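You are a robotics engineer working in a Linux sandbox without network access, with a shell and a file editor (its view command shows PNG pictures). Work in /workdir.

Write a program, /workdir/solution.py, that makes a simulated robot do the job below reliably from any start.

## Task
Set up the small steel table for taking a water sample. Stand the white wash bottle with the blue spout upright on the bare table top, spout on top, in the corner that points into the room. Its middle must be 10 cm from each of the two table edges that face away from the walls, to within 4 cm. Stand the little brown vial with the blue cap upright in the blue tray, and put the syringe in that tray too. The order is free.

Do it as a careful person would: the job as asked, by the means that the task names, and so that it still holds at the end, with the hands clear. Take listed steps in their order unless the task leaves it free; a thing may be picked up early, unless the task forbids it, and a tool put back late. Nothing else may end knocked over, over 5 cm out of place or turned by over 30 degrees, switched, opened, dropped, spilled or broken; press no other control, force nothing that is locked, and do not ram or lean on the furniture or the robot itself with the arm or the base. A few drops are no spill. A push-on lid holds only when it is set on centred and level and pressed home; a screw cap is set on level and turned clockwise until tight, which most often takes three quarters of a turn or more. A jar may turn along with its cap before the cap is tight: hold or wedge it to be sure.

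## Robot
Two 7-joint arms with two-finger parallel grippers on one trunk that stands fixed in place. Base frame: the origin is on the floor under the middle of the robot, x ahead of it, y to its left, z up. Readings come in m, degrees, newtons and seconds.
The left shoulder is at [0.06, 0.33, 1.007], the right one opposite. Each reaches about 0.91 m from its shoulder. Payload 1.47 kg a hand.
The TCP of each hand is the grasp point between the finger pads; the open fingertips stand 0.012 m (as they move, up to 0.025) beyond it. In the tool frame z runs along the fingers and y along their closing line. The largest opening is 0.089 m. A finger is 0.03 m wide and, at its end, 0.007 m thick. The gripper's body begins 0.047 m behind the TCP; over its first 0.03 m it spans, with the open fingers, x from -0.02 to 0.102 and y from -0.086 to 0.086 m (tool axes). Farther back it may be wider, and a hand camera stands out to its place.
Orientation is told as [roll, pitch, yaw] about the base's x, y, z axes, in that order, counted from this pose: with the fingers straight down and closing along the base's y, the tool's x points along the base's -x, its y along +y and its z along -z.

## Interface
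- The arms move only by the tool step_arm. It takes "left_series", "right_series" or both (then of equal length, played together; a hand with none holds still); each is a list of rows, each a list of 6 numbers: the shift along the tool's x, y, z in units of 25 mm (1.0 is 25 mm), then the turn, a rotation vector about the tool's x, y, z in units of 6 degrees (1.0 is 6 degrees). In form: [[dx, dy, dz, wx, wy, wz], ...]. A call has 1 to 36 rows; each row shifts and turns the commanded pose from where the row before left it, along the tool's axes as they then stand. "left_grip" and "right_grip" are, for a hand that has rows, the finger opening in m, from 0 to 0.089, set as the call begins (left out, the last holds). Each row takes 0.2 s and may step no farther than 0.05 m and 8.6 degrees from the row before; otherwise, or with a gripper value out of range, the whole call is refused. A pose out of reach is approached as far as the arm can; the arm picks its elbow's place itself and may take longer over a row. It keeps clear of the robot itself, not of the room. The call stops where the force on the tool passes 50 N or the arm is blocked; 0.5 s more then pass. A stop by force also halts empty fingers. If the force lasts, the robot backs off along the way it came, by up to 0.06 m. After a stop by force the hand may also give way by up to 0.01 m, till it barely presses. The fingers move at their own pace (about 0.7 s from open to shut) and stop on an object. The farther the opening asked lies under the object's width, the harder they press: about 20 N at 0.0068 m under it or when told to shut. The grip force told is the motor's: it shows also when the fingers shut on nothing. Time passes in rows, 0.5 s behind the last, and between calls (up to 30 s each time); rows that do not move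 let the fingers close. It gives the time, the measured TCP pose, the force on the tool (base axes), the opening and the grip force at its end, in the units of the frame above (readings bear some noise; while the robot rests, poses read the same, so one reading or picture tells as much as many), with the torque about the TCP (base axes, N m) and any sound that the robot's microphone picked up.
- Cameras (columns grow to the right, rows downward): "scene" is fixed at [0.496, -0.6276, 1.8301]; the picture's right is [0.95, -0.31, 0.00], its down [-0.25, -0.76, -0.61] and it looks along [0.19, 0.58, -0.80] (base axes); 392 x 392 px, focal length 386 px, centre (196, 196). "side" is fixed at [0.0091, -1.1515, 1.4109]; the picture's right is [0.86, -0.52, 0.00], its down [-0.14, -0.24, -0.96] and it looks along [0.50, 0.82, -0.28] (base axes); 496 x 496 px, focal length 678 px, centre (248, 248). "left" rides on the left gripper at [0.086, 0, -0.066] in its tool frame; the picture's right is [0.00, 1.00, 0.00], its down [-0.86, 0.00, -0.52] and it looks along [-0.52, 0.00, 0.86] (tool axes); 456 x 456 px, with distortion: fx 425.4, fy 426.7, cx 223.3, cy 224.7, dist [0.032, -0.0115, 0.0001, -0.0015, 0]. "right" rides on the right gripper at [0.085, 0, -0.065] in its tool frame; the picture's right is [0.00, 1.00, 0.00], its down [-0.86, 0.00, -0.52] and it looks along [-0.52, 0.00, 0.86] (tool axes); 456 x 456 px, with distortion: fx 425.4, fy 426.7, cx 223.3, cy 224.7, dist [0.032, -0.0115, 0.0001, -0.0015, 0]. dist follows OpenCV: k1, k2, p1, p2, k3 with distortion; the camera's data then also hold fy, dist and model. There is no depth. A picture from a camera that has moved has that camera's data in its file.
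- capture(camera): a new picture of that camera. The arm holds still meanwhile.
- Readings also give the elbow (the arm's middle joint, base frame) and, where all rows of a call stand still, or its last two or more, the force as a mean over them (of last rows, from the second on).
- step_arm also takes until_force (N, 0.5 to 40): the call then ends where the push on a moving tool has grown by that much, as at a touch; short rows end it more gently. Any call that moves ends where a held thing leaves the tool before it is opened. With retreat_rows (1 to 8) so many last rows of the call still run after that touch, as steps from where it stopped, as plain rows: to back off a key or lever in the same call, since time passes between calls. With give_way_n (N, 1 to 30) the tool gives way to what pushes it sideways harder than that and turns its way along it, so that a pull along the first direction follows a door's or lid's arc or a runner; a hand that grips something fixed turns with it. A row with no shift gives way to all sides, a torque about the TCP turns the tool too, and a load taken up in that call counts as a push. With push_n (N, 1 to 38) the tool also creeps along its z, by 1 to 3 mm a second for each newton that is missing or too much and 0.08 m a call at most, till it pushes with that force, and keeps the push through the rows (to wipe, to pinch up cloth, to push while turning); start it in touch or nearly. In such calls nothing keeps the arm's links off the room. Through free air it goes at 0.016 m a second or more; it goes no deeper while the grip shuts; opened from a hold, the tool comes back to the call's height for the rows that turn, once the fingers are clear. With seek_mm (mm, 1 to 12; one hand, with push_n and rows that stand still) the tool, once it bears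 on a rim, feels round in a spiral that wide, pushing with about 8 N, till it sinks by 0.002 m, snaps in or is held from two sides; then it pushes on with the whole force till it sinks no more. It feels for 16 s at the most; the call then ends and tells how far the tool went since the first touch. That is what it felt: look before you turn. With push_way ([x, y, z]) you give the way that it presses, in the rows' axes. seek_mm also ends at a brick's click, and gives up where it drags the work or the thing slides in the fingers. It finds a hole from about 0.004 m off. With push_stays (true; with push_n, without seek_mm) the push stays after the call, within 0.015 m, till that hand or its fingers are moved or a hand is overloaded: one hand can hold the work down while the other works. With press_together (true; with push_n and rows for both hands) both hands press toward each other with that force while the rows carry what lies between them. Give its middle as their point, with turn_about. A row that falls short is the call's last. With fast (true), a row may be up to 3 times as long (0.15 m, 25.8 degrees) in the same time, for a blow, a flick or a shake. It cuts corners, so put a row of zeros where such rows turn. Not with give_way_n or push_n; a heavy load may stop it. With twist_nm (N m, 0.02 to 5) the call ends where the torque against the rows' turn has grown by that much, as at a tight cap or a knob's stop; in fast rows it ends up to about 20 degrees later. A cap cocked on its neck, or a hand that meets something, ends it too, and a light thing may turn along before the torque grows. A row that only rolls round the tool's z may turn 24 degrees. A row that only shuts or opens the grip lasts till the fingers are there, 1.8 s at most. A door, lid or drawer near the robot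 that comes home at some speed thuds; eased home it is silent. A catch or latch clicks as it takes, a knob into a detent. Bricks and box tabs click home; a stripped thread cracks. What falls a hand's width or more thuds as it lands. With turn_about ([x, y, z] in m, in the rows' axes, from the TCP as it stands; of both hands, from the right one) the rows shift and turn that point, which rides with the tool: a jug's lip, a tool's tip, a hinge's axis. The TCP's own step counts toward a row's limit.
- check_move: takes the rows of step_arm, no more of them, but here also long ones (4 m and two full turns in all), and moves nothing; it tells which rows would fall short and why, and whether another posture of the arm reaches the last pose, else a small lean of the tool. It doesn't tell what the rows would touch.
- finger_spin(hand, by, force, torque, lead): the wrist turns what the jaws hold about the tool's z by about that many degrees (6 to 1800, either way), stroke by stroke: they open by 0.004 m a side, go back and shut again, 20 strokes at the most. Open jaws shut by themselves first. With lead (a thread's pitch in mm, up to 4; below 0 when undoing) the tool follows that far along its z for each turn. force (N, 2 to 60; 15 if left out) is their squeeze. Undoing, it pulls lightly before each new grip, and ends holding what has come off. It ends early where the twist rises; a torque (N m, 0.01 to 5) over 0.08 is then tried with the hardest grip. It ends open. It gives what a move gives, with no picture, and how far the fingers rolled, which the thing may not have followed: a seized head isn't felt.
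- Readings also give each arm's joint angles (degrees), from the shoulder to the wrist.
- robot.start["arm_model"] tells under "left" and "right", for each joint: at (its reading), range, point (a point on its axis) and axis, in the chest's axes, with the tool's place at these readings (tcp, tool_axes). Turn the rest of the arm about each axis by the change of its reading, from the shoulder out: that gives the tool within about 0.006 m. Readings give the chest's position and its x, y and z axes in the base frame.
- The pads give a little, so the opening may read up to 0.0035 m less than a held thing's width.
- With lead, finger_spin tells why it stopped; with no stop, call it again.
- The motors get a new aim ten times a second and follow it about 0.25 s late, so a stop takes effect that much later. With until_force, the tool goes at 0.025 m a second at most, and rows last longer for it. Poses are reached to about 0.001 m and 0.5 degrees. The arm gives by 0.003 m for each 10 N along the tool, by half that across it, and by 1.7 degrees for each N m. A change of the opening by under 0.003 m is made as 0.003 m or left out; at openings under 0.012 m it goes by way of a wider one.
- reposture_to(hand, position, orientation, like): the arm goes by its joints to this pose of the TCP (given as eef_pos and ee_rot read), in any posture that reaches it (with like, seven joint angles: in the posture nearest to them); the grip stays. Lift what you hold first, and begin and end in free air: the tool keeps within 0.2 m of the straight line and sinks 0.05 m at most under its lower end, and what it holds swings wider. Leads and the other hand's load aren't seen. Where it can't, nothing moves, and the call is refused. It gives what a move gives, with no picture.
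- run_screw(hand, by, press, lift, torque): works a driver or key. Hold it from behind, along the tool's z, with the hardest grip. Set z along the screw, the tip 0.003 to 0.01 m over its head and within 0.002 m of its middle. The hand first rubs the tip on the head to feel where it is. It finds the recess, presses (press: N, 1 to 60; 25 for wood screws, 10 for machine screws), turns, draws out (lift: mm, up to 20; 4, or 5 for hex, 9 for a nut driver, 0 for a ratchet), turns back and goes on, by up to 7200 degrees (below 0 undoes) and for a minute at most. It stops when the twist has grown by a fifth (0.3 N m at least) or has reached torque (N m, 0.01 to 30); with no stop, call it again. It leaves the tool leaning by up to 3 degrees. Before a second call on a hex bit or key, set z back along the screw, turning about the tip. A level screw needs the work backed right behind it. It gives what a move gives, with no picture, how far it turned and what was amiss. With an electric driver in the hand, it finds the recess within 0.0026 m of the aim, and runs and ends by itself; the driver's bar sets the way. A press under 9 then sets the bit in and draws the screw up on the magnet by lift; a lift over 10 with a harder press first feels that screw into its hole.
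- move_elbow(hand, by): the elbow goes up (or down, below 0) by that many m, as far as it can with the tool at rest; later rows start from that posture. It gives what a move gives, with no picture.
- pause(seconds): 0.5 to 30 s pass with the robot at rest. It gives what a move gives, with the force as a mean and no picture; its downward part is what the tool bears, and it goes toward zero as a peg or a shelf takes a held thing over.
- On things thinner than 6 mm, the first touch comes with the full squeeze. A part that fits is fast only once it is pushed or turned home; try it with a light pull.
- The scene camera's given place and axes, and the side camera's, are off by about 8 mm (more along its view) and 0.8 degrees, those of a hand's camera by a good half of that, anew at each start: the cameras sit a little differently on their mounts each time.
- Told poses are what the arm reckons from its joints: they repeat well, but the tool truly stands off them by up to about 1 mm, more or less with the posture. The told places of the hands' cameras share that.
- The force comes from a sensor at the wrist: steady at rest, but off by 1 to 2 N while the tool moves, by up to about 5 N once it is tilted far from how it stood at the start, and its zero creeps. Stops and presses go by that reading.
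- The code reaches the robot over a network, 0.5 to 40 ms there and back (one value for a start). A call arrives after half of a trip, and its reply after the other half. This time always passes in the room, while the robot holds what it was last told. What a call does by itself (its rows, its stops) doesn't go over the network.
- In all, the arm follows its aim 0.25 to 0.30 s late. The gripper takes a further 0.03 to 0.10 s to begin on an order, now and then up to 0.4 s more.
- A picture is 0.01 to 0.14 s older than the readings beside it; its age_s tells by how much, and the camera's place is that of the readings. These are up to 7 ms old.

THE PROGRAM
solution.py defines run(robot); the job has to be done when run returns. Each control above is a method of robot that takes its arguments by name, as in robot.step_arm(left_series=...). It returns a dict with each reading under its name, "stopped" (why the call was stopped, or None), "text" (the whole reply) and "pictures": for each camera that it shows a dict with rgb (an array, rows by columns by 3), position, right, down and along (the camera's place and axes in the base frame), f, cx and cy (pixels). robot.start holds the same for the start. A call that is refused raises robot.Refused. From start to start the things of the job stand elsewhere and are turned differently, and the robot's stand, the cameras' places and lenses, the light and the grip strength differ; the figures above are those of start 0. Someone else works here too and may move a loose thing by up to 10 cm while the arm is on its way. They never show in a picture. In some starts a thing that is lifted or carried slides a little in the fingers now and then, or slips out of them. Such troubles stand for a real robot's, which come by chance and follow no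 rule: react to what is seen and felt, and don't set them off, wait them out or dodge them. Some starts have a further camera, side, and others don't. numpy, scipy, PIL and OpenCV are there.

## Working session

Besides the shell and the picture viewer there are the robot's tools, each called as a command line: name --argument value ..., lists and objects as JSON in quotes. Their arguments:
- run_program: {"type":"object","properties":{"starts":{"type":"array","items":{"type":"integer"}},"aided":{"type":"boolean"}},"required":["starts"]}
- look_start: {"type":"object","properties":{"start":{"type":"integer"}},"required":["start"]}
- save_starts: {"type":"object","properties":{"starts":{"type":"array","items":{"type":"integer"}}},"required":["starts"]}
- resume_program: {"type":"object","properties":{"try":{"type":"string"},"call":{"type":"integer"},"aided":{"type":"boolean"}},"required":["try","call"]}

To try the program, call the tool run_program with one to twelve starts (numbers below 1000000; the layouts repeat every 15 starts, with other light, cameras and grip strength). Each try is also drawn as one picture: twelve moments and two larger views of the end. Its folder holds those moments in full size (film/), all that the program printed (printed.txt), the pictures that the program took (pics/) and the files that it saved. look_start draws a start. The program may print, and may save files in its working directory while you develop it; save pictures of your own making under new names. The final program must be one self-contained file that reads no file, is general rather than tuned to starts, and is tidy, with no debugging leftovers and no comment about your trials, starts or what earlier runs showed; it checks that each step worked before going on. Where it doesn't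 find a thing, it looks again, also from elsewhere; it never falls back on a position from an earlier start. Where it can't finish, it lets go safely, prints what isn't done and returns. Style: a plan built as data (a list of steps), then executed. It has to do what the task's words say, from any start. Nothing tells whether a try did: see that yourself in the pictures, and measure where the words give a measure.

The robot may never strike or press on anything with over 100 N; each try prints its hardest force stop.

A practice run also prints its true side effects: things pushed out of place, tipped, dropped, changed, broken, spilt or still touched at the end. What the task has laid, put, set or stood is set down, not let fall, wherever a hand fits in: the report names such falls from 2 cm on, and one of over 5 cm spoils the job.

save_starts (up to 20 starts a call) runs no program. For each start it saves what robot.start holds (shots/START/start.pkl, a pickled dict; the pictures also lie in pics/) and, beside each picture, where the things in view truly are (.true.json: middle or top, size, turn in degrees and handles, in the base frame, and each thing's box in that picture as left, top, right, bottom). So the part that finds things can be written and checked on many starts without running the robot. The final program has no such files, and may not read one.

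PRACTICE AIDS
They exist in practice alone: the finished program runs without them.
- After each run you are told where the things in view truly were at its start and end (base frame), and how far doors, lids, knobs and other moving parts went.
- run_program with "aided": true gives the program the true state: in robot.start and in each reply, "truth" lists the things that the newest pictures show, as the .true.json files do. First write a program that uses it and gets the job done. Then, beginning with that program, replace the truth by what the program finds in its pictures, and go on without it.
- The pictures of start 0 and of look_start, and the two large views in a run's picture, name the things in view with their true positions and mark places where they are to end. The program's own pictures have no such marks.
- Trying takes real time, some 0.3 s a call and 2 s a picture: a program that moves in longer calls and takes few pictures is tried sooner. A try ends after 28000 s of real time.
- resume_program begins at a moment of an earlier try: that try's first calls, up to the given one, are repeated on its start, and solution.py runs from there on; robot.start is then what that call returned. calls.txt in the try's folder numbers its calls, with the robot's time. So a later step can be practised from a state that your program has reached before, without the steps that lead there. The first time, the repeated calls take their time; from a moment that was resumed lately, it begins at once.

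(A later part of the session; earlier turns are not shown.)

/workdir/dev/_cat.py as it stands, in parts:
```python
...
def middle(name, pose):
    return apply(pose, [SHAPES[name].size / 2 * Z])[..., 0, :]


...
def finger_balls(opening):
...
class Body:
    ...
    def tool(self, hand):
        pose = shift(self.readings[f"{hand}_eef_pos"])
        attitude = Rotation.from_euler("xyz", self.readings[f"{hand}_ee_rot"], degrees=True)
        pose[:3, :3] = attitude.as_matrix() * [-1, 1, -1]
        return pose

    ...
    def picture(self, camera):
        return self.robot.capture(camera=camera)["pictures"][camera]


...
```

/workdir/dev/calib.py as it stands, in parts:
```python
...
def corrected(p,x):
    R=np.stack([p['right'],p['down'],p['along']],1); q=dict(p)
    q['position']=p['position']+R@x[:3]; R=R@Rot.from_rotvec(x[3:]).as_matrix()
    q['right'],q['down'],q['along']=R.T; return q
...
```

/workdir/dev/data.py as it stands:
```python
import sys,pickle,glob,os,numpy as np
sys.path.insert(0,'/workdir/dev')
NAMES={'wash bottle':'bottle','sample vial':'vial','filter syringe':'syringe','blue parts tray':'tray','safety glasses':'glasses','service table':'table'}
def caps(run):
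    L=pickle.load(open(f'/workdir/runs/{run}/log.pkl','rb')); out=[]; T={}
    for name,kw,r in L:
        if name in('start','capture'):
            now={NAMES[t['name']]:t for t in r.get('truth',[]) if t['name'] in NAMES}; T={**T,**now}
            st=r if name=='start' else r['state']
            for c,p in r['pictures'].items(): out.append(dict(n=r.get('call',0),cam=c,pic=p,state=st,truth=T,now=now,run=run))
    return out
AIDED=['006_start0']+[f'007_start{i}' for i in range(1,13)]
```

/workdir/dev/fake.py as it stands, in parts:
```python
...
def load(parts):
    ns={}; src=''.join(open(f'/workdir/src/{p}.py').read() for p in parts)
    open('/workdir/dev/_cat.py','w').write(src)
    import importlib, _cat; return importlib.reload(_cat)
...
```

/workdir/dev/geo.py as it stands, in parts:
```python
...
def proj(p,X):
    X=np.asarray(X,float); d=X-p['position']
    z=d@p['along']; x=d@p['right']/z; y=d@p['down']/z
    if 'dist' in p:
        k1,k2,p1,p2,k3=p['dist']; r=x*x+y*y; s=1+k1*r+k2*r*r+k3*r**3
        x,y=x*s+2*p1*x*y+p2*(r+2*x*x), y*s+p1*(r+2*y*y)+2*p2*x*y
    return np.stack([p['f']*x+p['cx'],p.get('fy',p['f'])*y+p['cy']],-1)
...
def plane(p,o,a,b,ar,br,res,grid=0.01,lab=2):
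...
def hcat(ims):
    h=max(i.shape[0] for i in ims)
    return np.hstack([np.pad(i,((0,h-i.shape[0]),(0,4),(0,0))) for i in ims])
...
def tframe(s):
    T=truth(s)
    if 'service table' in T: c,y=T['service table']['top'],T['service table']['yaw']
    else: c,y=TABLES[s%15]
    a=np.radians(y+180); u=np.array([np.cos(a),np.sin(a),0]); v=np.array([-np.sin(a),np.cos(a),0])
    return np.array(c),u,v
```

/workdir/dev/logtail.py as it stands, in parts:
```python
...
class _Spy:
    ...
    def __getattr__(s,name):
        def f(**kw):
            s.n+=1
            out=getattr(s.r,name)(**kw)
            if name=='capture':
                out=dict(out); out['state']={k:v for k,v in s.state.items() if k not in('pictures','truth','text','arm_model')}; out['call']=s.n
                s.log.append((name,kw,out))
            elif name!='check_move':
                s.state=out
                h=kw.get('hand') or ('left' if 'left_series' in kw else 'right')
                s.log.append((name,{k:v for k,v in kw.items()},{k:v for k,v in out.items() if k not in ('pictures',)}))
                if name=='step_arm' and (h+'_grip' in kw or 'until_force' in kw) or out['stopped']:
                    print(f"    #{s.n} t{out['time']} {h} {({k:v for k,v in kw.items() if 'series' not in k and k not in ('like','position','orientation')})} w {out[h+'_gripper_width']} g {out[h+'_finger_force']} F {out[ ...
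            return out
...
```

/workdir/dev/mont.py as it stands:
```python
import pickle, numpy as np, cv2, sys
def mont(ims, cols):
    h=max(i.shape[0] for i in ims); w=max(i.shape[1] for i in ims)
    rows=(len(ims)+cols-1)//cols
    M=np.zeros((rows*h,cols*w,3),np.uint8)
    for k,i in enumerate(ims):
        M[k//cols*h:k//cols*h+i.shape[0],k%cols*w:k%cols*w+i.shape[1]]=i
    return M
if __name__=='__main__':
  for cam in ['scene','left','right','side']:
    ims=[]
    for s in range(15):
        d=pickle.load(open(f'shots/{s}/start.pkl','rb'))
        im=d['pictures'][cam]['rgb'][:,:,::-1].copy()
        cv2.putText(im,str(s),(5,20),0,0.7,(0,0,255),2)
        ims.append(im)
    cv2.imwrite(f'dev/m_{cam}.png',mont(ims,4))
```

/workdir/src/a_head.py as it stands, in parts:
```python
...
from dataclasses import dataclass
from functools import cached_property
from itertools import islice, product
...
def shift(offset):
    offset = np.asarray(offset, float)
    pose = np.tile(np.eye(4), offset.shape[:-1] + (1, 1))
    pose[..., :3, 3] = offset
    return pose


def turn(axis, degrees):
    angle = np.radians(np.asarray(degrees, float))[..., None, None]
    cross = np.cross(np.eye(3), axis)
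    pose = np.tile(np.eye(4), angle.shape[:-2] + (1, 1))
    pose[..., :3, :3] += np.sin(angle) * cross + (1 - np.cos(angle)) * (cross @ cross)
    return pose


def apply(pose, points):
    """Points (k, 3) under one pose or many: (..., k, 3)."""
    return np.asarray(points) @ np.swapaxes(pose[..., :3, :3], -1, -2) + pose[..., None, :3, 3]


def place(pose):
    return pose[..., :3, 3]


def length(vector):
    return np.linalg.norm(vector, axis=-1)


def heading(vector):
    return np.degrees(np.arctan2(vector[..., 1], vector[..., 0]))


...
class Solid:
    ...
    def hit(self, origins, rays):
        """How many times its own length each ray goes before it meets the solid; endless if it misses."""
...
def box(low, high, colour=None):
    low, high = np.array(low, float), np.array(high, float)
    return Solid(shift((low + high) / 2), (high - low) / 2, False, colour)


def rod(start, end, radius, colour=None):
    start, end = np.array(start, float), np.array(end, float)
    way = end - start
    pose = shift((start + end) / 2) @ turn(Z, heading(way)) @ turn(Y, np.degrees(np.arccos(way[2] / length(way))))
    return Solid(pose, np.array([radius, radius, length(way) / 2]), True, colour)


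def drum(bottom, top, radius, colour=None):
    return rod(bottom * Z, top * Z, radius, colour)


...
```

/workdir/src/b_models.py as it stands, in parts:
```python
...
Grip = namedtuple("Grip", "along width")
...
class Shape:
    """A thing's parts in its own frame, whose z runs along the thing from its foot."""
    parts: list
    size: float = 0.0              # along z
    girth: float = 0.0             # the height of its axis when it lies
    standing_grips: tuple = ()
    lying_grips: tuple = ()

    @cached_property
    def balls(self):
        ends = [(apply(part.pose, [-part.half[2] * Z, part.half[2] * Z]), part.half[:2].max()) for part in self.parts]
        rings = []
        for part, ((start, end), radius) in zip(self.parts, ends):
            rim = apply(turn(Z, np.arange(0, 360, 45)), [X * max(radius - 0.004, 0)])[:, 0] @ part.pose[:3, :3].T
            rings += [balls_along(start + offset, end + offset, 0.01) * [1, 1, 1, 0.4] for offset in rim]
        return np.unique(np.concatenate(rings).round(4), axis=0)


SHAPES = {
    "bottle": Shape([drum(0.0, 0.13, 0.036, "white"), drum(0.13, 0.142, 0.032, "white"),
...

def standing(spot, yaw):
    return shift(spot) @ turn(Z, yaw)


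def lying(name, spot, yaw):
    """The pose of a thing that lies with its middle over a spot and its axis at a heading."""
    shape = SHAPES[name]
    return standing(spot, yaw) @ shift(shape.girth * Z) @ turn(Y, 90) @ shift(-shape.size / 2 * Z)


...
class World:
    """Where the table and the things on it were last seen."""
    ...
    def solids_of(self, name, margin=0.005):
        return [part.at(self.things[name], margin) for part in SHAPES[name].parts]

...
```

```bash
cd /workdir && python3 - <<'EOF'
p='/workdir/src/b_models.py'; s=open(p).read()
a=s.index('SHAPES = {'); b=s.index('def standing(')
s=s[:a]+'''GLASSES_SIDE = np.array([(0.0, 0.077, 0.043), (0.038, 0.0715, 0.043), (0.064, 0.056, 0.043), (0.074, 0.033, 0.043),
                         (0.067, -0.037, 0.041), (0.06, -0.073, 0.003)])

SHAPES = {
    "bottle": Shape([drum(0.0, 0.13, 0.036, "white"), drum(0.13, 0.142, 0.032), drum(0.142, 0.151, 0.024),
                     drum(0.151, 0.173, 0.023, "blue"), drum(0.173, 0.226, 0.0037, "blue"),
                     rod((0, 0, 0.227), (0.044, 0, 0.222), 0.0037, "blue")],
                    0.23, 0.036, (Grip(0.168, 0.046), Grip(0.173, 0.046)), (Grip(0.08, 0.072),)),
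    "vial": Shape([drum(0.0, 0.047, 0.0125, "brown"), drum(0.047, 0.06, 0.0137, "blue")],
                  0.06, 0.013, (Grip(0.045, 0.027),), (Grip(0.042, 0.027),)),
    "syringe": Shape([box((-0.011, -0.011, 0.0), (0.011, 0.011, 0.012), "blue"), drum(0.012, 0.093, 0.008, "white"),
                      box((-0.007, -0.016, 0.093), (0.007, 0.016, 0.097), "white"), drum(0.097, 0.117, 0.004, "white"),
                      box((-0.009, -0.009, 0.117), (0.009, 0.009, 0.12), "white")],
                     0.12, 0.011, (), (Grip(0.056, 0.016), Grip(0.04, 0.016), Grip(0.07, 0.016))),
    "tray": Shape([box((-0.15, -0.1, 0), (-0.143, 0.1, 0.07)), box((0.143, -0.1, 0), (0.15, 0.1, 0.07)),
                   box((-0.15, -0.1, 0), (0.15, -0.093, 0.07)), box((-0.15, 0.093, 0), (0.15, 0.1, 0.07))],
                  seen_as=[box((-0.15, -0.1, 0), (0.15, 0.1, 0.07), "tray")]),
    "glasses": Shape([rod(a * [side, 1, 1], b * [side, 1, 1], 0.0028, "black")
                      for side in (-1, 1) for a, b in zip(GLASSES_SIDE, GLASSES_SIDE[1:])]),
    "post": Shape([drum(0.011, 0.02, 0.0175, "black")]),
}


'''+s[b:]
s=s.replace('''    lying_grips: tuple = ()
''','''    lying_grips: tuple = ()
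    seen_as: list = None           # what its outline in a picture is taken from, if not from its parts
''')
open(p,'w').write(s)
EOF
cat > src/d_sight.py <<'EOF'
# ------------------------------------------------------------------------------------------------
# Seeing
# ------------------------------------------------------------------------------------------------

COLOURS = ("blue", "white", "brown", "black", "tray")
SHARP, SOFT = 0, 1

# Points on a shape's edges: each one's share of its edge as a vector, a point just inside and one just outside
# the shape, the normals of the two faces that meet there, and which part it belongs to.
Edges = namedtuple("Edges", "points tangents inner outer faces_a faces_b part")
# Edge points that a camera sees, in the camera's axes or the thing's, and which pose each belongs to.
Outline = namedtuple("Outline", "points tangents inner outer colour owner")


def ramp(values, low, high):
    return np.clip((values - low) / (high - low), 0, 1)


def blur(image, width):
    return cv2.GaussianBlur(image, (0, 0), width)


def edges_of(part, index):
    """The edges of a box, or of a cylinder taken as a prism."""
    count = 4 if not part.cylinder else 16 if part.half[0] > 0.005 else 8
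    normals = turn(Z, np.arange(count) * 360 / count)[:, :3, 0]
    ring = turn(Z, (np.arange(count) + 0.5) * 360 / count)[:, :3, 0] * part.half * (1 if part.cylinder else 2 ** 0.5)
    up, step = part.half[2] * Z, max(part.half.max() / 8, 0.004)
    rows = []
    for i in range(count):
        for start, end, face in ((ring[i] - up, ring[i] + up, normals[(i + 1) % count]),
                                 (ring[i - 1] + up, ring[i] + up, Z), (ring[i - 1] - up, ring[i] - up, -Z)):
            pieces = int(np.ceil(length(end - start) / step))
            for point in start + (np.arange(pieces)[:, None] + 0.5) / pieces * (end - start):
                inward = point * np.minimum(0.45, 0.008 / part.half)
                rows.append((point, (end - start) / pieces, point - inward, point + inward * 1.5, normals[i], face))
    points, tangents, inner, outer, faces_a, faces_b = np.swapaxes(rows, 0, 1) @ part.pose[:3, :3].T
    offset = place(part.pose)
    return Edges(points + offset, tangents, inner + offset, outer + offset, faces_a, faces_b, np.full(len(rows), index))


class Look:
    """How a shape shows in a picture."""

    def __init__(self, parts):
        self.parts = parts
        seen = [edges_of(part, i) for i, part in enumerate(parts) if part.colour]
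        self.edges = Edges(*map(np.concatenate, zip(*seen)))
        self.colours = np.array([COLOURS.index(part.colour) if part.colour else -1 for part in parts])

    def outline(self, eyes):
        """The outline as seen from eyes (n, 3) in the shape's frame, without what its own parts hide."""
        edges = self.edges
        fronts = [eyes @ faces.T > (edges.points * faces).sum(-1) for faces in (edges.faces_a, edges.faces_b)]
        owner, index = np.nonzero(fronts[0] != fronts[1])
        for i, part in enumerate(self.parts):
            met = part.hit(eyes[owner], edges.points[index] - eyes[owner])
            alike = self.colours[edges.part[index]] == self.colours[i]
            shows = (edges.part[index] == i) | (met > np.where(alike, 9, 0.999))
            owner, index = owner[shows], index[shows]
        return Outline(*(field[index] for field in edges[:4]), self.colours[edges.part[index]], owner)


LOOKS = {name: Look(shape.seen_as or shape.parts) for name, shape in SHAPES.items()}


class View:
    """A picture as maps of colours and edge directions, with the pose of the camera that took it."""

    def __init__(self, picture):
        self.lens = np.array([[picture["f"], 0, picture["cx"]], [0, picture.get("fy", picture["f"]), picture["cy"]],
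                              [0, 0, 1]])
        self.pose = shift(picture["position"])
        self.pose[:3, :3] = Rotation.from_matrix(np.c_[picture["right"], picture["down"], picture["along"]]).as_matrix()
        self.size = picture["rgb"].shape[1::-1]
        straight = cv2.initUndistortRectifyMap(self.lens, np.array(picture.get("dist", np.zeros(5)), float), None,
                                               self.lens, self.size, cv2.CV_32FC1)
        rgb = blur(cv2.remap(picture["rgb"].astype(np.float32), *straight, cv2.INTER_LINEAR, None,
                             cv2.BORDER_REPLICATE), 0.6)
        rgb /= rgb.max(-1).mean()
        self.level = rgb.max(-1)
        blue = ramp((rgb[..., 2] - rgb[..., 0]) / (rgb[..., 2] + rgb[..., 0] + 0.15), 0.12, 0.3)
        dark = (1 - blue) * ramp(self.level, 0.8, 0.55)
        light_blue = blue * ramp(self.level, 0.35, 0.7)
        # For each colour, how well a pixel fits just inside a part of that colour, and just outside it.
        self.inside = np.dstack([light_blue, (1 - blue) * ramp(self.level, 0.75, 1.15),
                                 np.maximum(dark, 0.7 * (1 - blue) * ramp(self.level, 0.5, 1.1)), dark, blue])
        self.outside = 1 - np.dstack([0.4 * light_blue, 0 * blue, 0.3 * dark, 0.7 * dark, 0.8 * blue])
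        # Edge directions as (cos, sin) of the doubled angle, so that disorderly edges cancel out.
        across, down = (cv2.Sobel(blur(rgb, 0.7), cv2.CV_32F, *way, scale=1 / 8) for way in ((1, 0), (0, 1)))
        xx, xy, yy = (across ** 2).sum(-1), (across * down).sum(-1), (down ** 2).sum(-1)
        directions = np.dstack([yy - xx, -2 * xy]) / (xx + yy + 0.025 ** 2)[..., None]
        self.directions = directions, 1.5 * blur(directions, 2.5)
        self.depth = np.full(self.size[::-1], np.inf)

    def to_camera(self, points):
        return (points - place(self.pose)) @ self.pose[:3, :3]

    def pixels(self, points):
        """Where points, given in the camera's axes, show."""
        return points[..., :2] / np.maximum(points[..., 2:], 1e-3) * np.diag(self.lens)[:2] + self.lens[:2, 2]

    def read(self, image, points, border=0.0):
        """An image's values at points (n, 3) in the camera's axes."""
        pixels = np.clip(self.pixels(points), -9, 999).astype(np.float32)
        padded = np.resize(pixels, (len(pixels) // 1000 + 1, 1000, 2))
        values = cv2.remap(image, padded, None, cv2.INTER_LINEAR, borderValue=(border,) * 4)
        return values.reshape(-1, *image.shape[2:])[:len(pixels)]

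    def sees(self, points):
        """Whether points in the camera's axes are in the picture and not behind anything known."""
        column, row = np.moveaxis(self.pixels(points).round(), -1, 0)
        within = (np.minimum(column, row) > 1) & (column < self.size[0] - 2) & (row < self.size[1] - 2)
        depth = self.depth[(row * within).astype(int), (column * within).astype(int)]
        return within & (points[..., 2] > 0.03) & (points[..., 2] < depth + 0.004)

    def hide(self, balls, solids):
        """Notes what the robot's balls and the solids hide."""
        width, height = self.size
        rays = np.dstack([*np.meshgrid(np.arange(1, width, 3), np.arange(1, height, 3)), np.ones((height // 3 + (height % 3 > 1), width // 3 + (width % 3 > 1)))])
        rays = rays @ np.linalg.inv(self.lens).T @ self.pose[:3, :3].T
        depth = np.minimum.reduce([np.full(rays.shape[:2], 9.0)] + [s.hit(place(self.pose), rays) for s in solids])
        self.depth = cv2.resize(depth.astype(np.float32), self.size, interpolation=cv2.INTER_NEAREST)
        centres = self.to_camera(balls[:, :3])
        for centre, radius in zip(centres, balls[:, 3]):
            if centre[2] > 1.5 * radius and length(centre[:2]) < 2 * centre[2]:
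                cv2.circle(self.depth, self.pixels(centre).round().astype(int).tolist(),
                           int(self.lens[0, 0] * radius / centre[2] * 1.15 + 3), 0.0, -1)

    def evidence(self, outline, poses, focus):
        """For each pose and colour, the length of outline in view, and how much of it the picture bears out."""
        turns = (self.pose[:3, :3].T @ poses[:, :3, :3])[outline.owner]
        origins = self.to_camera(place(poses))[outline.owner]
        points, tangents, inner, outer = (np.einsum("nij,nj->ni", turns, field) for field in outline[:4])
        points, inner, outer = points + origins, inner + origins, outer + origins
        across, down = (self.pixels(points + tangents / 2) - self.pixels(points - tangents / 2)).T
        squared = across ** 2 + down ** 2 + 1e-9
        cosine, sine = self.read(self.directions[focus], points).T
        agreement = (cosine * (across ** 2 - down ** 2) + sine * 2 * across * down) / squared
        fit = np.ones(len(points))
        for image, where in ((self.inside, inner), (self.outside, outer)):
            for colour in np.unique(outline.colour):
                chosen = outline.colour == colour
                fit[chosen] *= self.read(image[..., colour], where[chosen], 0.5)
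        weights = np.sqrt(squared) * self.sees(points)
        slots = outline.owner * len(COLOURS) + outline.colour
        return np.stack([np.bincount(slots, values, len(poses) * len(COLOURS)).reshape(len(poses), -1)
                         for values in (weights, weights * fit * (0.2 + 0.8 * agreement))])

    def eyes(self, poses):
        return np.einsum("nji,nj->ni", poses[:, :3, :3], place(self.pose) - place(poses))


def likeness(evidence):
    """From 0 to 1, how well every colour of a shape is borne out; little seen counts as doubtful."""
    seen, borne = evidence
    shares = np.clip((borne + 0.2 * 15) / (seen + 15), 0.02, 1)
    weights = np.sqrt(seen) + 1e-6
    return np.exp((weights * np.log(shares)).sum(-1) / weights.sum(-1))


def scores(name, poses, views, focus=SHARP):
    return likeness(sum(view.evidence(LOOKS[name].outline(view.eyes(poses)), poses, focus) for view in views))
EOF
cat > dev/sight_t.py <<'EOF'
from calib import *
from fake import load
import time
M=load(['a_head','b_models','c_arm','d_sight','f_body'])
Mo=pickle.load(open('/workdir/dev/mounts.pkl','rb'))
def truth_world(k):
    s=int(k['run'].split('start')[1]); c,u,v=geo.tframe(s%15); W=M.World(); W.table=M.standing(c,M.heading(u)); T=k['truth']
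    for n in ('tray','glasses','bottle','vial','syringe'):
        if n not in T: continue
        t=T[n]; c=np.array(t.get('centre',t.get('top')))
        if n=='tray': W.things[n]=M.standing(np.r_[c[:2],0.85],t['yaw'])
        elif n=='glasses': W.things[n]=M.standing(np.r_[c[:2],0.85],t['yaw']+180)
        elif n=='syringe' or t['tilt']>45: W.things[n]=M.lying(n,c-[0,0,M.SHAPES[n].girth],t['yaw'])
        else: W.things[n]=M.standing(c-[0,0,M.SHAPES[n].size/2],t['yaw'])
    return W
def own_balls(k):
    h=k['cam']; t,R=geo.tool(k['state'],h); b=M.finger_balls(k['state'][h+'_gripper_width']); return np.c_[b[:,:3]@R.T+t,b[:,3]]
def true_view(k): return M.View(corrected(k['pic'],Mo[k['run'],k['cam']]))
def draw(im,V,n,pose,col=(0,0,255),z=1):
    o=M.LOOKS[n].outline(V.eyes(pose[None])); P=V.to_camera(M.apply(pose,o.points)); 
    for uv,s in zip(V.pixels(P),V.sees(P)): cv2.circle(im,tuple(((np.clip(uv,-99,999)+0.5)*z).astype(int).tolist()),1,col if s else (0,255,255),-1)
EOF
cat > dev/dbg.py <<'EOF'
from sight_t import *
from mont import mont
S={};ims=[]
for run in AIDED:
    for k in caps(run):
        h=k['cam']
        if h not in('left','right') or k['state'][h+'_finger_force']>1: continue
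        V=true_view(k); W=truth_world(k); b=own_balls(k)
        for n,pose in W.things.items():
            if n not in k['now']: continue
            V.hide(b,[s for m in W.things if m!=n and m!='glasses' for s in W.solids_of(m,0)])
            e=V.evidence(M.LOOKS[n].outline(V.eyes(pose[None])),pose[None],0); sc=M.likeness(e)[0]
            if e[0].sum()>40:
                S.setdefault(n,[]).append((sc,M.scores(n,pose[None],[V],1)[0],e[0].sum(),run,k['n'],h))
                if sc<0.42 and len(ims)<20 and (n!='tray' or len(S[n])%4==0):
                    im=cv2.resize(cv2.undistort(k['pic']['rgb'][:,:,::-1],V.lens,np.array(k['pic']['dist'])),(380,380)); draw(im,V,n,pose,z=380/456); cv2.putText(im,f'{run[4:]} {k["n"]} {n} {sc:.2f}',(5,20),0,0.6,(0,0,255),2); ims.append(im)
for n,v in S.items(): print(n,len(v),np.percentile([x[0] for x in v],[0,5,25,50,75,100]).round(2),np.percentile([x[1] for x in v],[0,5,25,50,75,100]).round(2))
cv2.imwrite('v.png',mont(ims,5))
EOF
cd dev && time python3 dbg.py
```

```text
tray 182 [0.02 0.24 0.45 0.61 0.73 0.94] [0.1  0.31 0.52 0.73 0.86 1.  ]
bottle 107 [0.12 0.15 0.28 0.36 0.44 0.78] [0.14 0.18 0.32 0.46 0.56 0.85]
vial 116 [0.1  0.18 0.31 0.45 0.56 0.81] [0.12 0.2  0.36 0.49 0.61 0.93]
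syringe 130 [0.05 0.21 0.39 0.51 0.58 0.67] [0.05 0.26 0.42 0.54 0.62 0.74]
glasses 35 [0.3  0.39 0.51 0.66 0.72 0.8 ] [0.37 0.45 0.64 0.77 0.85 0.94]
real	0m19.722s
user	0m20.002s
sys	0m0.456s
```

View /workdir/dev/v.png

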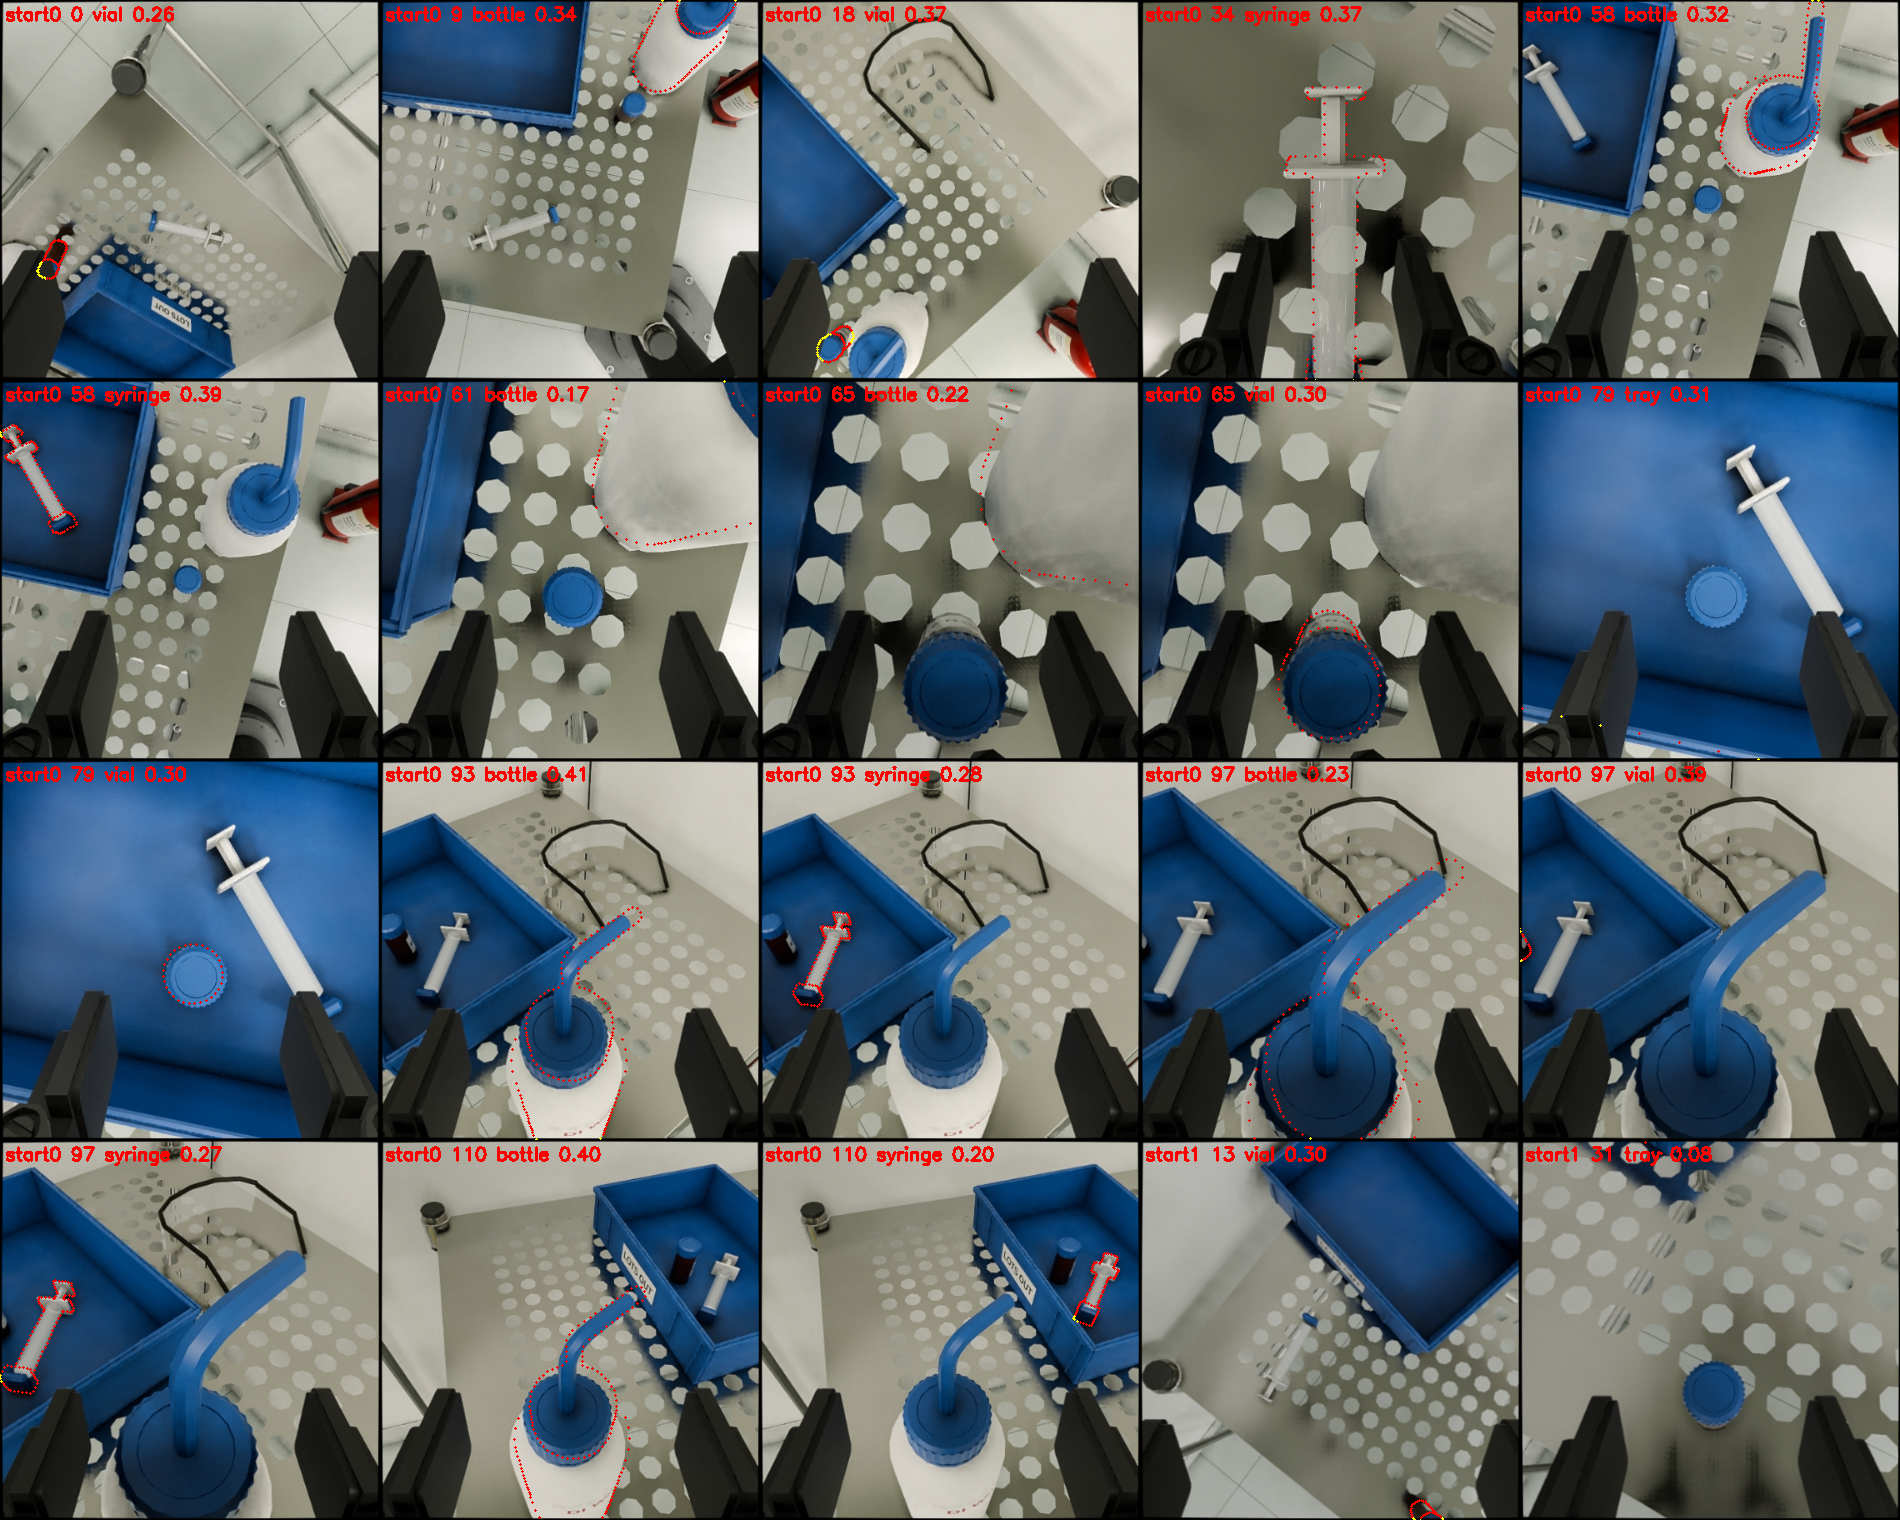

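```bash
cd /workdir && python3 - <<'EOF'
p='/workdir/src/d_sight.py'; s=open(p).read()
a=s.index("        # Edge directions as (cos"); b=s.index("    def to_camera")
s=s[:a]+'''        self.rgb = rgb
        self.depth = np.full(self.size[::-1], np.inf)
        self.directions = cache(self.find_directions)

    def find_directions(self, scale, focus):
        """Edge directions as (cos, sin) of the doubled angle, so that disorderly edges cancel out."""
        if focus == SOFT:
            return 1.4 * blur(self.directions(scale, SHARP), 2.5 * scale)
        smooth = blur(self.rgb, 0.8 * scale)
        across, down = (cv2.Sobel(smooth, cv2.CV_32F, *way, scale=scale / 8) for way in ((1, 0), (0, 1)))
        xx, xy, yy = (across ** 2).sum(-1), (across * down).sum(-1), (down ** 2).sum(-1)
        return np.dstack([yy - xx, -2 * xy]) / (xx + yy + 0.022 ** 2)[..., None]

'''+s[b:]
s=s.replace('''        cosine, sine = self.read(self.directions[focus], points).T
''','''        scale = 1 + np.searchsorted([2.8, 5.0, 8.0], 1 / np.median(np.r_[np.maximum(points[:, 2], 0.05), 1]))
        cosine, sine = self.read(self.directions(scale, focus), points).T
''')
s=s.replace("weights = np.sqrt(squared) * self.sees(points)","weights = np.sqrt(squared) * self.sees(points) / scale")
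s=s.replace("light_blue = blue * ramp(self.level, 0.35, 0.7)","light_blue = blue * ramp(self.level, 0.1, 0.7)")
open(p,'w').write(s)
p='/workdir/src/a_head.py'; s=open(p).read()
s=s.replace("from functools import cached_property","from functools import cache, cached_property")
open(p,'w').write(s)
EOF
cat > dev/dims.py <<'EOF'
from sight_t import *
import sys
box,drum,rod=M.box,M.drum,M.rod
def bottle(p):
    r,top,c0,c1,cr,z1,x2,z2,x3,z3,x4,z4,sr=p; pts=[(0,0,c1),(0,0,z1),(x2,0,z2),(x3,0,z3),(x4,0,z4)]
    return [drum(0,top,r,'white'),drum(top,0.142,0.031),drum(0.142,c0,0.022),drum(c0,c1,cr,'blue')]+[rod(a,b,sr,'blue') for a,b in zip(pts,pts[1:])]
def vial(p):
    b0,r,c0,c1,cr=p; return [drum(b0,c0,r,'brown'),drum(c0,c1,cr,'blue')]
def syringe(p):
    f0,f1,fr,b0,br,g0,g1,gx,gy,pr,e0,e1,er=p
    return [box((-fr,-fr,f0),(fr,fr,f1),'blue'),drum(b0,g0,br,'white'),box((-gx,-gy,g0),(gx,gy,g1),'white'),drum(g1,e0,pr,'white'),box((-er,-er,e0),(er,er,e1),'white')]
def tray(p):
    x,y,z,z0=p; return [box((-x,-y,z0),(x,y,z),'tray')]
P0=dict(bottle=[.036,.125,.15,.171,.023,.203,.005,.218,.018,.226,.042,.223,.0037],vial=[0,.0125,.047,.06,.0137],
 syringe=[0.001,.010,.0105,.013,.008,.093,.096,.008,.016,.004,.117,.12,.009],tray=[.15,.1,.07,0.0])
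n=sys.argv[1]; D=[]
for run in AIDED:
    for k in caps(run):
        h=k['cam']
        if h not in('left','right') or n not in k['now']: continue
        V=true_view(k); W=truth_world(k); pose=W.things[n]
        if k['now'][n].get('tilt',0)>1 or k['state'][h+'_finger_force']>1: continue
        V.hide(own_balls(k),[s for m in W.things if m!=n and m!='glasses' for s in W.solids_of(m,0)])
        if V.evidence(M.LOOKS[n].outline(V.eyes(pose[None])),pose[None],0)[0].sum()>80: D.append((V,pose[None]))
D=D[::max(1,len(D)//50)]
def f(p):
    L=M.Look(globals()[n](p)); return np.mean([M.likeness(V.evidence(L.outline(V.eyes(q)),q,0))[0] for V,q in D])
p=np.array(P0[n]); best=f(p); print(n,len(D),best)
for st in (0.002,0.001,0.001,0.0005):
    for i in range(len(p)):
        for d in(st,-st):
            while True:
                q=p.copy(); q[i]+=d
                try: v=f(q)
                except Exception: break
                if v>best and abs(q[i]-P0[n][i])<0.009: p,best=q,v
                else: break
print(n,round(best,3),p.round(4).tolist())
EOF
cd dev; export OMP_NUM_THREADS=1; (python3 dims.py bottle; python3 dims.py vial) & (python3 dims.py syringe; python3 dims.py tray); wait
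```

```text
bottle 51 0.4547312748427247
bottle 0.576 [0.0325, 0.128, 0.149, 0.171, 0.024, 0.211, -0.003, 0.2215, 0.02, 0.2245, 0.0365, 0.222, 0.0037]
Still running in the background as job /tmp/bash_jobs.1000/67fa5c4e5ddc (pid 2240).bash:  2247 Killed                     python3 dims.py syringe
bash:  2245 Killed                     ( python3 dims.py syringe; python3 dims.py tray )
```

```bash
cd /workdir; cat /tmp/bash_jobs.1000/67fa5c4e5ddc/stdout /tmp/bash_jobs.1000/67fa5c4e5ddc/rc 2>&1 | tail; ps aux | grep dims.py | head; free -m; cat /sys/fs/cgroup/memory.max 2>/dev/null
```

```text
bottle 51 0.4547312748427247
bottle 0.576 [0.0325, 0.128, 0.149, 0.171, 0.024, 0.211, -0.003, 0.2215, 0.02, 0.2245, 0.0365, 0.222, 0.0037]
vial 88 0.44745580090635995
vial 0.472 [-0.0055, 0.0105, 0.045, 0.0575, 0.0137]
0
agent     2396  0.0  0.0   4320  2644 ?        S    04:18   0:00 grep dims.py
               total        used        free      shared  buff/cache   available
Mem:            3984         283        3774          13         100        3701
Swap:              0           0           0
```

```bash
cd /workdir && python3 - <<'EOF'
p='/workdir/src/d_sight.py'; s=open(p).read()
s=s.replace("        self.directions = cache(self.find_directions)\n","        self.known_directions = {}\n")
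a=s.index("    def find_directions"); b=s.index("    def to_camera")
s=s[:a]+'''    def directions(self, scale, focus):
        """Edge directions as (cos, sin) of the doubled angle, so that disorderly edges cancel out."""
        if scale not in self.known_directions:
            smooth = blur(self.rgb, 0.8 * scale)
            across, down = (cv2.Sobel(smooth, cv2.CV_32F, *way, scale=scale / 8) for way in ((1, 0), (0, 1)))
            xx, xy, yy = (across ** 2).sum(-1), (across * down).sum(-1), (down ** 2).sum(-1)
            sharp = np.dstack([yy - xx, -2 * xy]) / (xx + yy + 0.022 ** 2)[..., None]
            self.known_directions[scale] = sharp, 1.4 * blur(sharp, 2.5 * scale)
        return self.known_directions[int(scale)][focus]

'''+s[b:]
s=s.replace("scale = 1 + np.searchsorted(","scale = 1 + int(np.searchsorted(").replace("0.05), 1]))\n","0.05), 1])))\n").replace("[int(scale)]","[scale]")
s=s.replace('''        self.inside = np.dstack([light_blue, (1 - blue) * ramp(self.level, 0.75, 1.15),
                                 np.maximum(dark, 0.7 * (1 - blue) * ramp(self.level, 0.5, 1.1)), dark, blue])
        self.outside = 1 - np.dstack([0.4 * light_blue, 0 * blue, 0.3 * dark, 0.7 * dark, 0.8 * blue])
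''','''        self.inside = (light_blue, (1 - blue) * ramp(self.level, 0.75, 1.15),
                       np.maximum(dark, 0.7 * (1 - blue) * ramp(self.level, 0.5, 1.1)), dark, blue)
''')
s=s.replace('''        for image, where in ((self.inside, inner), (self.outside, outer)):
            for colour in np.unique(outline.colour):
                chosen = outline.colour == colour
                fit[chosen] *= self.read(image[..., colour], where[chosen], 0.5)
''','''        for colour in np.unique(outline.colour):
            chosen, image = outline.colour == colour, self.inside[colour]
            fit[chosen] = self.read(image, inner[chosen]) * (1 - SET_OFF[colour] * self.read(image, outer[chosen]))
''')
s=s.replace('SHARP, SOFT = 0, 1','SET_OFF = (0.3, 0.0, 0.0, 0.7, 0.8)         # how much it tells against an outline if its colour goes on outside\nSHARP, SOFT = 0, 1')
s=s.replace("np.full(self.size[::-1], np.inf)","np.full(self.size[::-1], 9, np.float32)")
open(p,'w').write(s)
p='/workdir/src/a_head.py'; s=open(p).read()
s=s.replace("from functools import cache, cached_property","from functools import cached_property")
open(p,'w').write(s)
EOF
cat > dev/dbg.py <<'EOF'
from sight_t import *
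from mont import mont
ims=[];vs=[];sy=[]
for run in AIDED:
    for k in caps(run):
        h=k['cam']
        if h not in('left','right') or k['state'][h+'_finger_force']>1: continue
        p=corrected(k['pic'],Mo[run,h]); W=truth_world(k)
        for n,L,rg,res in (('bottle',ims,((-0.06,0.06),(-0.02,0.25)),0.0003),('vial',vs,((-0.025,0.025),(-0.015,0.075)),0.0002)):
            if n not in k['now']: continue
            o=W.things[n][:3,3]; e=p['position']-o-[0,0,0.1 if n=='bottle' else 0.03]; uv=geo.proj(p,[o,o+[0,0,M.SHAPES[n].size]])
            if np.hypot(*e[:2])>(0.9 if n=='bottle' else 0.85)*e[2] and (uv>0).all() and (uv<456).all() and np.linalg.norm(e)<0.45:
                a=np.cross([0,0,1],e); a/=np.linalg.norm(a)
                if n=='bottle' and abs(a@W.things[n][:3,0])>0.75: a=W.things[n][:3,0]
                elif n=='bottle': continue
                L.append((np.hypot(*e[:2])/e[2],geo.plane(p,o,a,[0,0,1],*rg,res,0.01,5 if n=='bottle' else 2)))
        if 'syringe' in k['now'] and k['now']['syringe']['tilt']==0:
            P=W.things['syringe']; o=M.middle('syringe',P); e=p['position']-o; uv=geo.proj(p,P[:3,3])
            if np.linalg.norm(e)<0.22 and uv[1]<300 and uv[1]>20: sy.append((e[2]/np.linalg.norm(p['position']-P[:3,3]),geo.plane(p,P[:3,3],P[:3,1],P[:3,2],(-0.025,0.025),(-0.008,0.127),0.0003,0.01,2)))
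top=lambda L,k:[x[1] for x in sorted(L,key=lambda x:-x[0])[:k]]
print(len(ims),len(vs),len(sy),[round(x[0],2) for x in sorted(ims,key=lambda x:-x[0])[:2]],[round(x[0],2) for x in sorted(vs,key=lambda x:-x[0])[:3]])
A=geo.hcat(top(ims,2)); B=geo.hcat(top(vs,3)); C=geo.hcat(top(sy,4)); w=max(B.shape[1],C.shape[1])
cv2.imwrite('v.png',geo.hcat([A,np.vstack([np.pad(x,((0,0),(0,w-x.shape[1]),(0,0))) for x in (B,C)])]))
EOF
cd dev && python3 dbg.py
```

```text
0 3 27 [] [np.float64(1.2), np.float64(1.04), np.float64(0.99)]Traceback (most recent call last):
  File "/workdir/dev/dbg.py", line 22, in <module>
    A=geo.hcat(top(ims,2)); B=geo.hcat(top(vs,3)); C=geo.hcat(top(sy,4)); w=max(B.shape[1],C.shape[1])
  File "/workdir/dev/geo.py", line 42, in hcat
    h=max(i.shape[0] for i in ims)
ValueError: max() iterable argument is empty
```

View /workdir/dev/v.png

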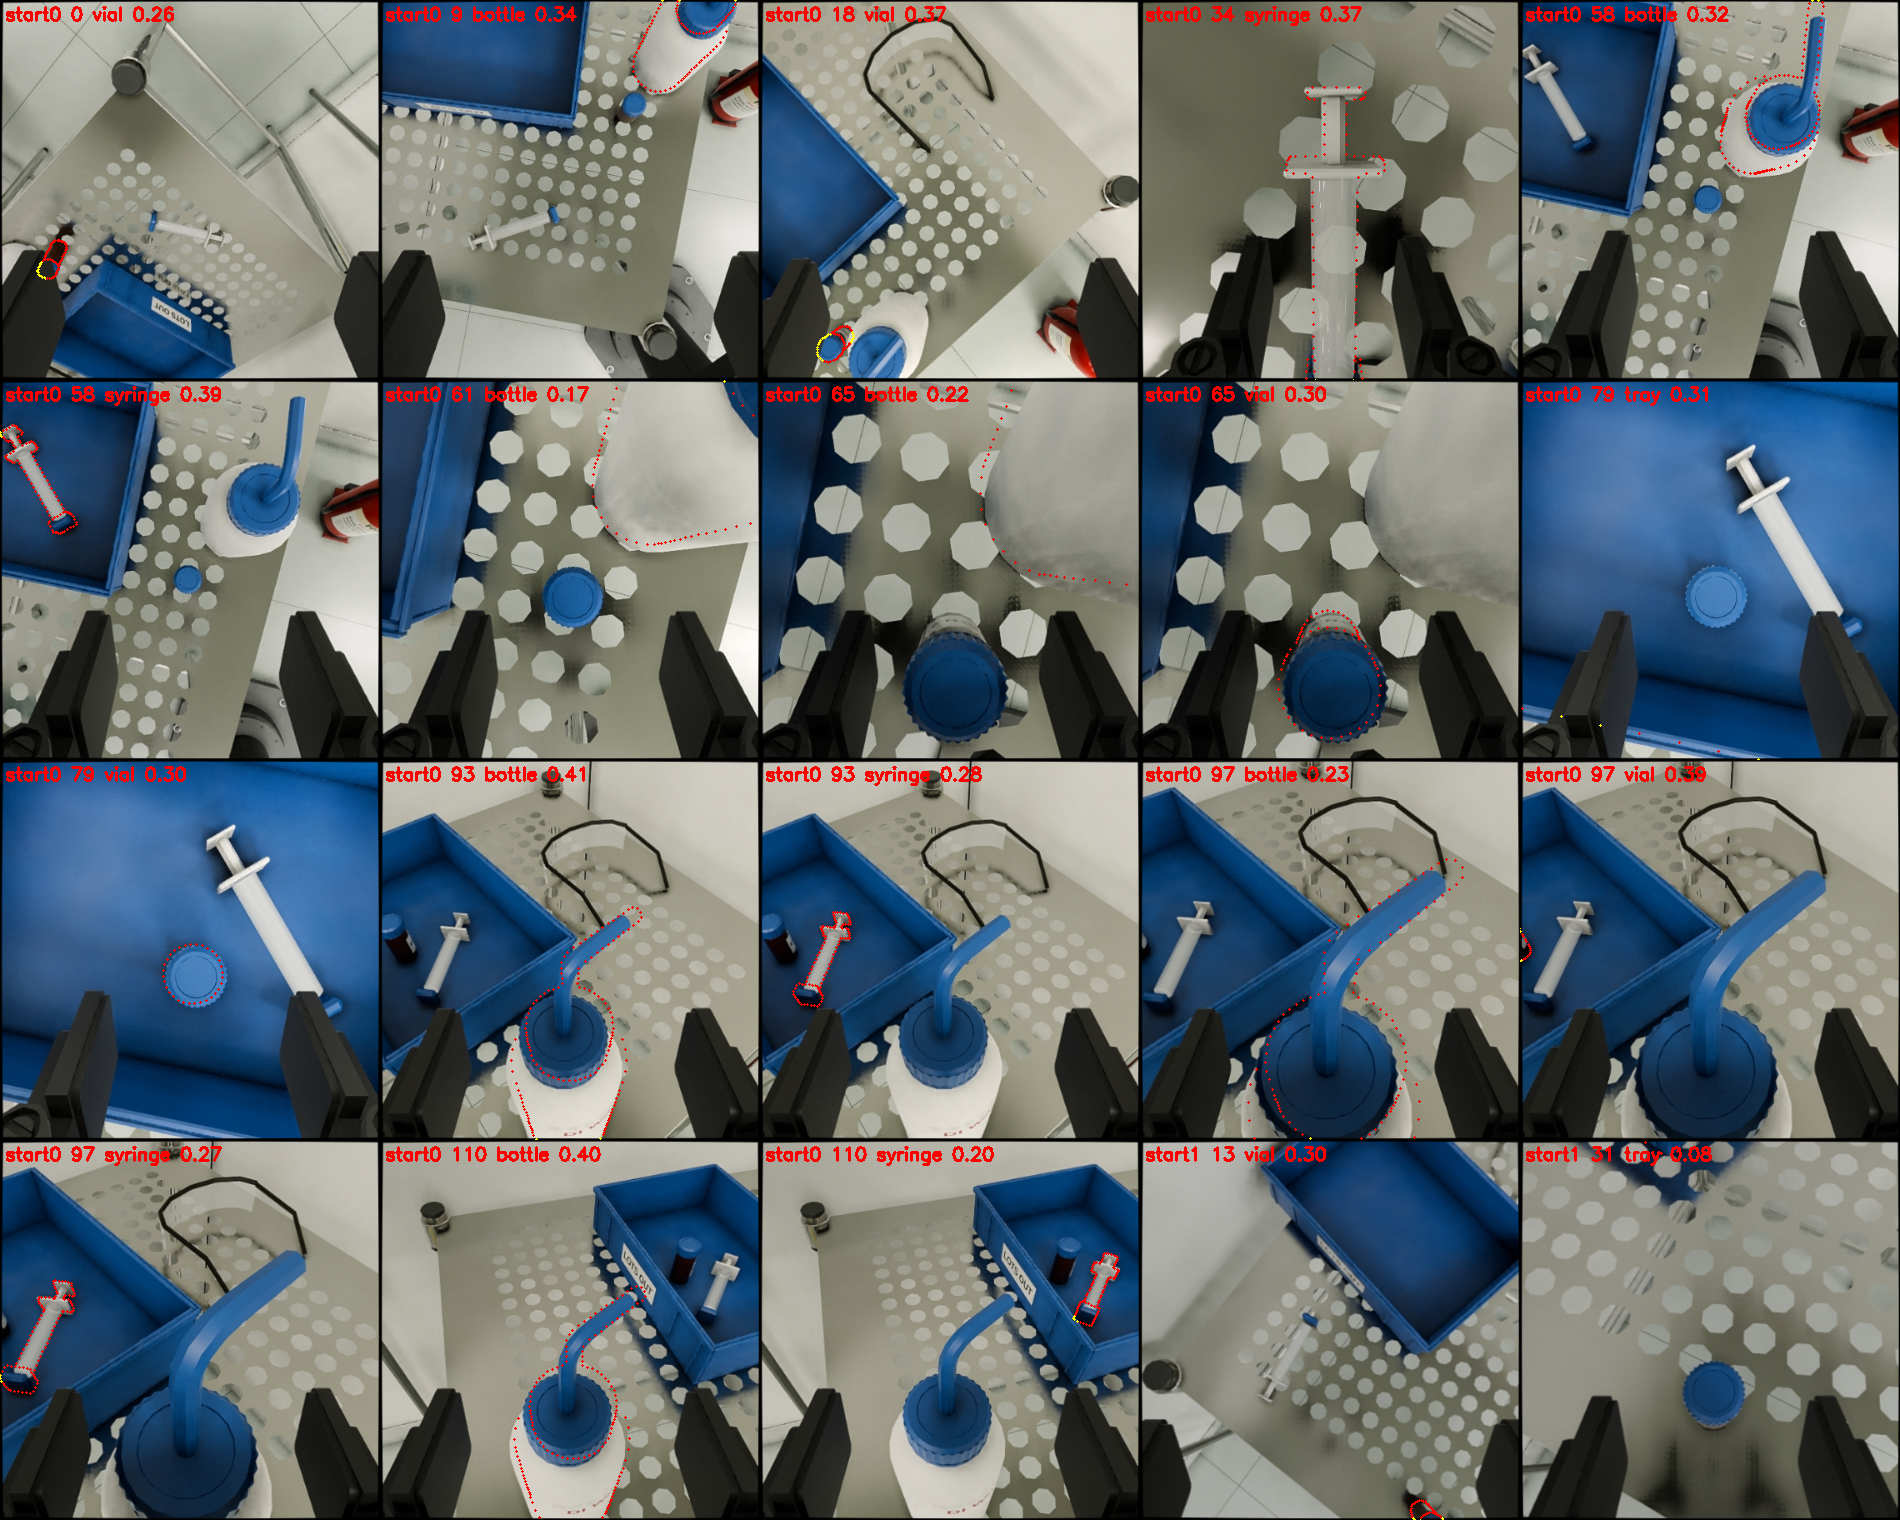

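```bash
cd /workdir/dev && sed -i "s/(0.9 if n=='bottle' else 0.85)\*e\[2\] and (uv>0).all() and (uv<456).all()/(0.6 if n=='bottle' else 0.85)*e[2] and (uv[1]>0).all() and (uv[1]<400).all()/" dbg.py && python3 dbg.py
```

```text
0 2 27 [] [np.float64(1.2), np.float64(1.04)]Traceback (most recent call last):
  File "/workdir/dev/dbg.py", line 22, in <module>
    A=geo.hcat(top(ims,2)); B=geo.hcat(top(vs,3)); C=geo.hcat(top(sy,4)); w=max(B.shape[1],C.shape[1])
  File "/workdir/dev/geo.py", line 42, in hcat
    h=max(i.shape[0] for i in ims)
ValueError: max() iterable argument is empty
```

```bash
cd /workdir/dev && sed -i "s/np.linalg.norm(e)<0.45/np.linalg.norm(e)<0.6/; s/)>0.75: a=/)>0.55: a=/; s/(0.6 if n=='bottle' else 0.85)/(0.5 if n=='bottle' else 0.8)/" dbg.py && python3 dbg.py
```

```text
7 18 27 [np.float64(1.66), np.float64(0.52)] [np.float64(2.2), np.float64(1.65), np.float64(1.59)]
```

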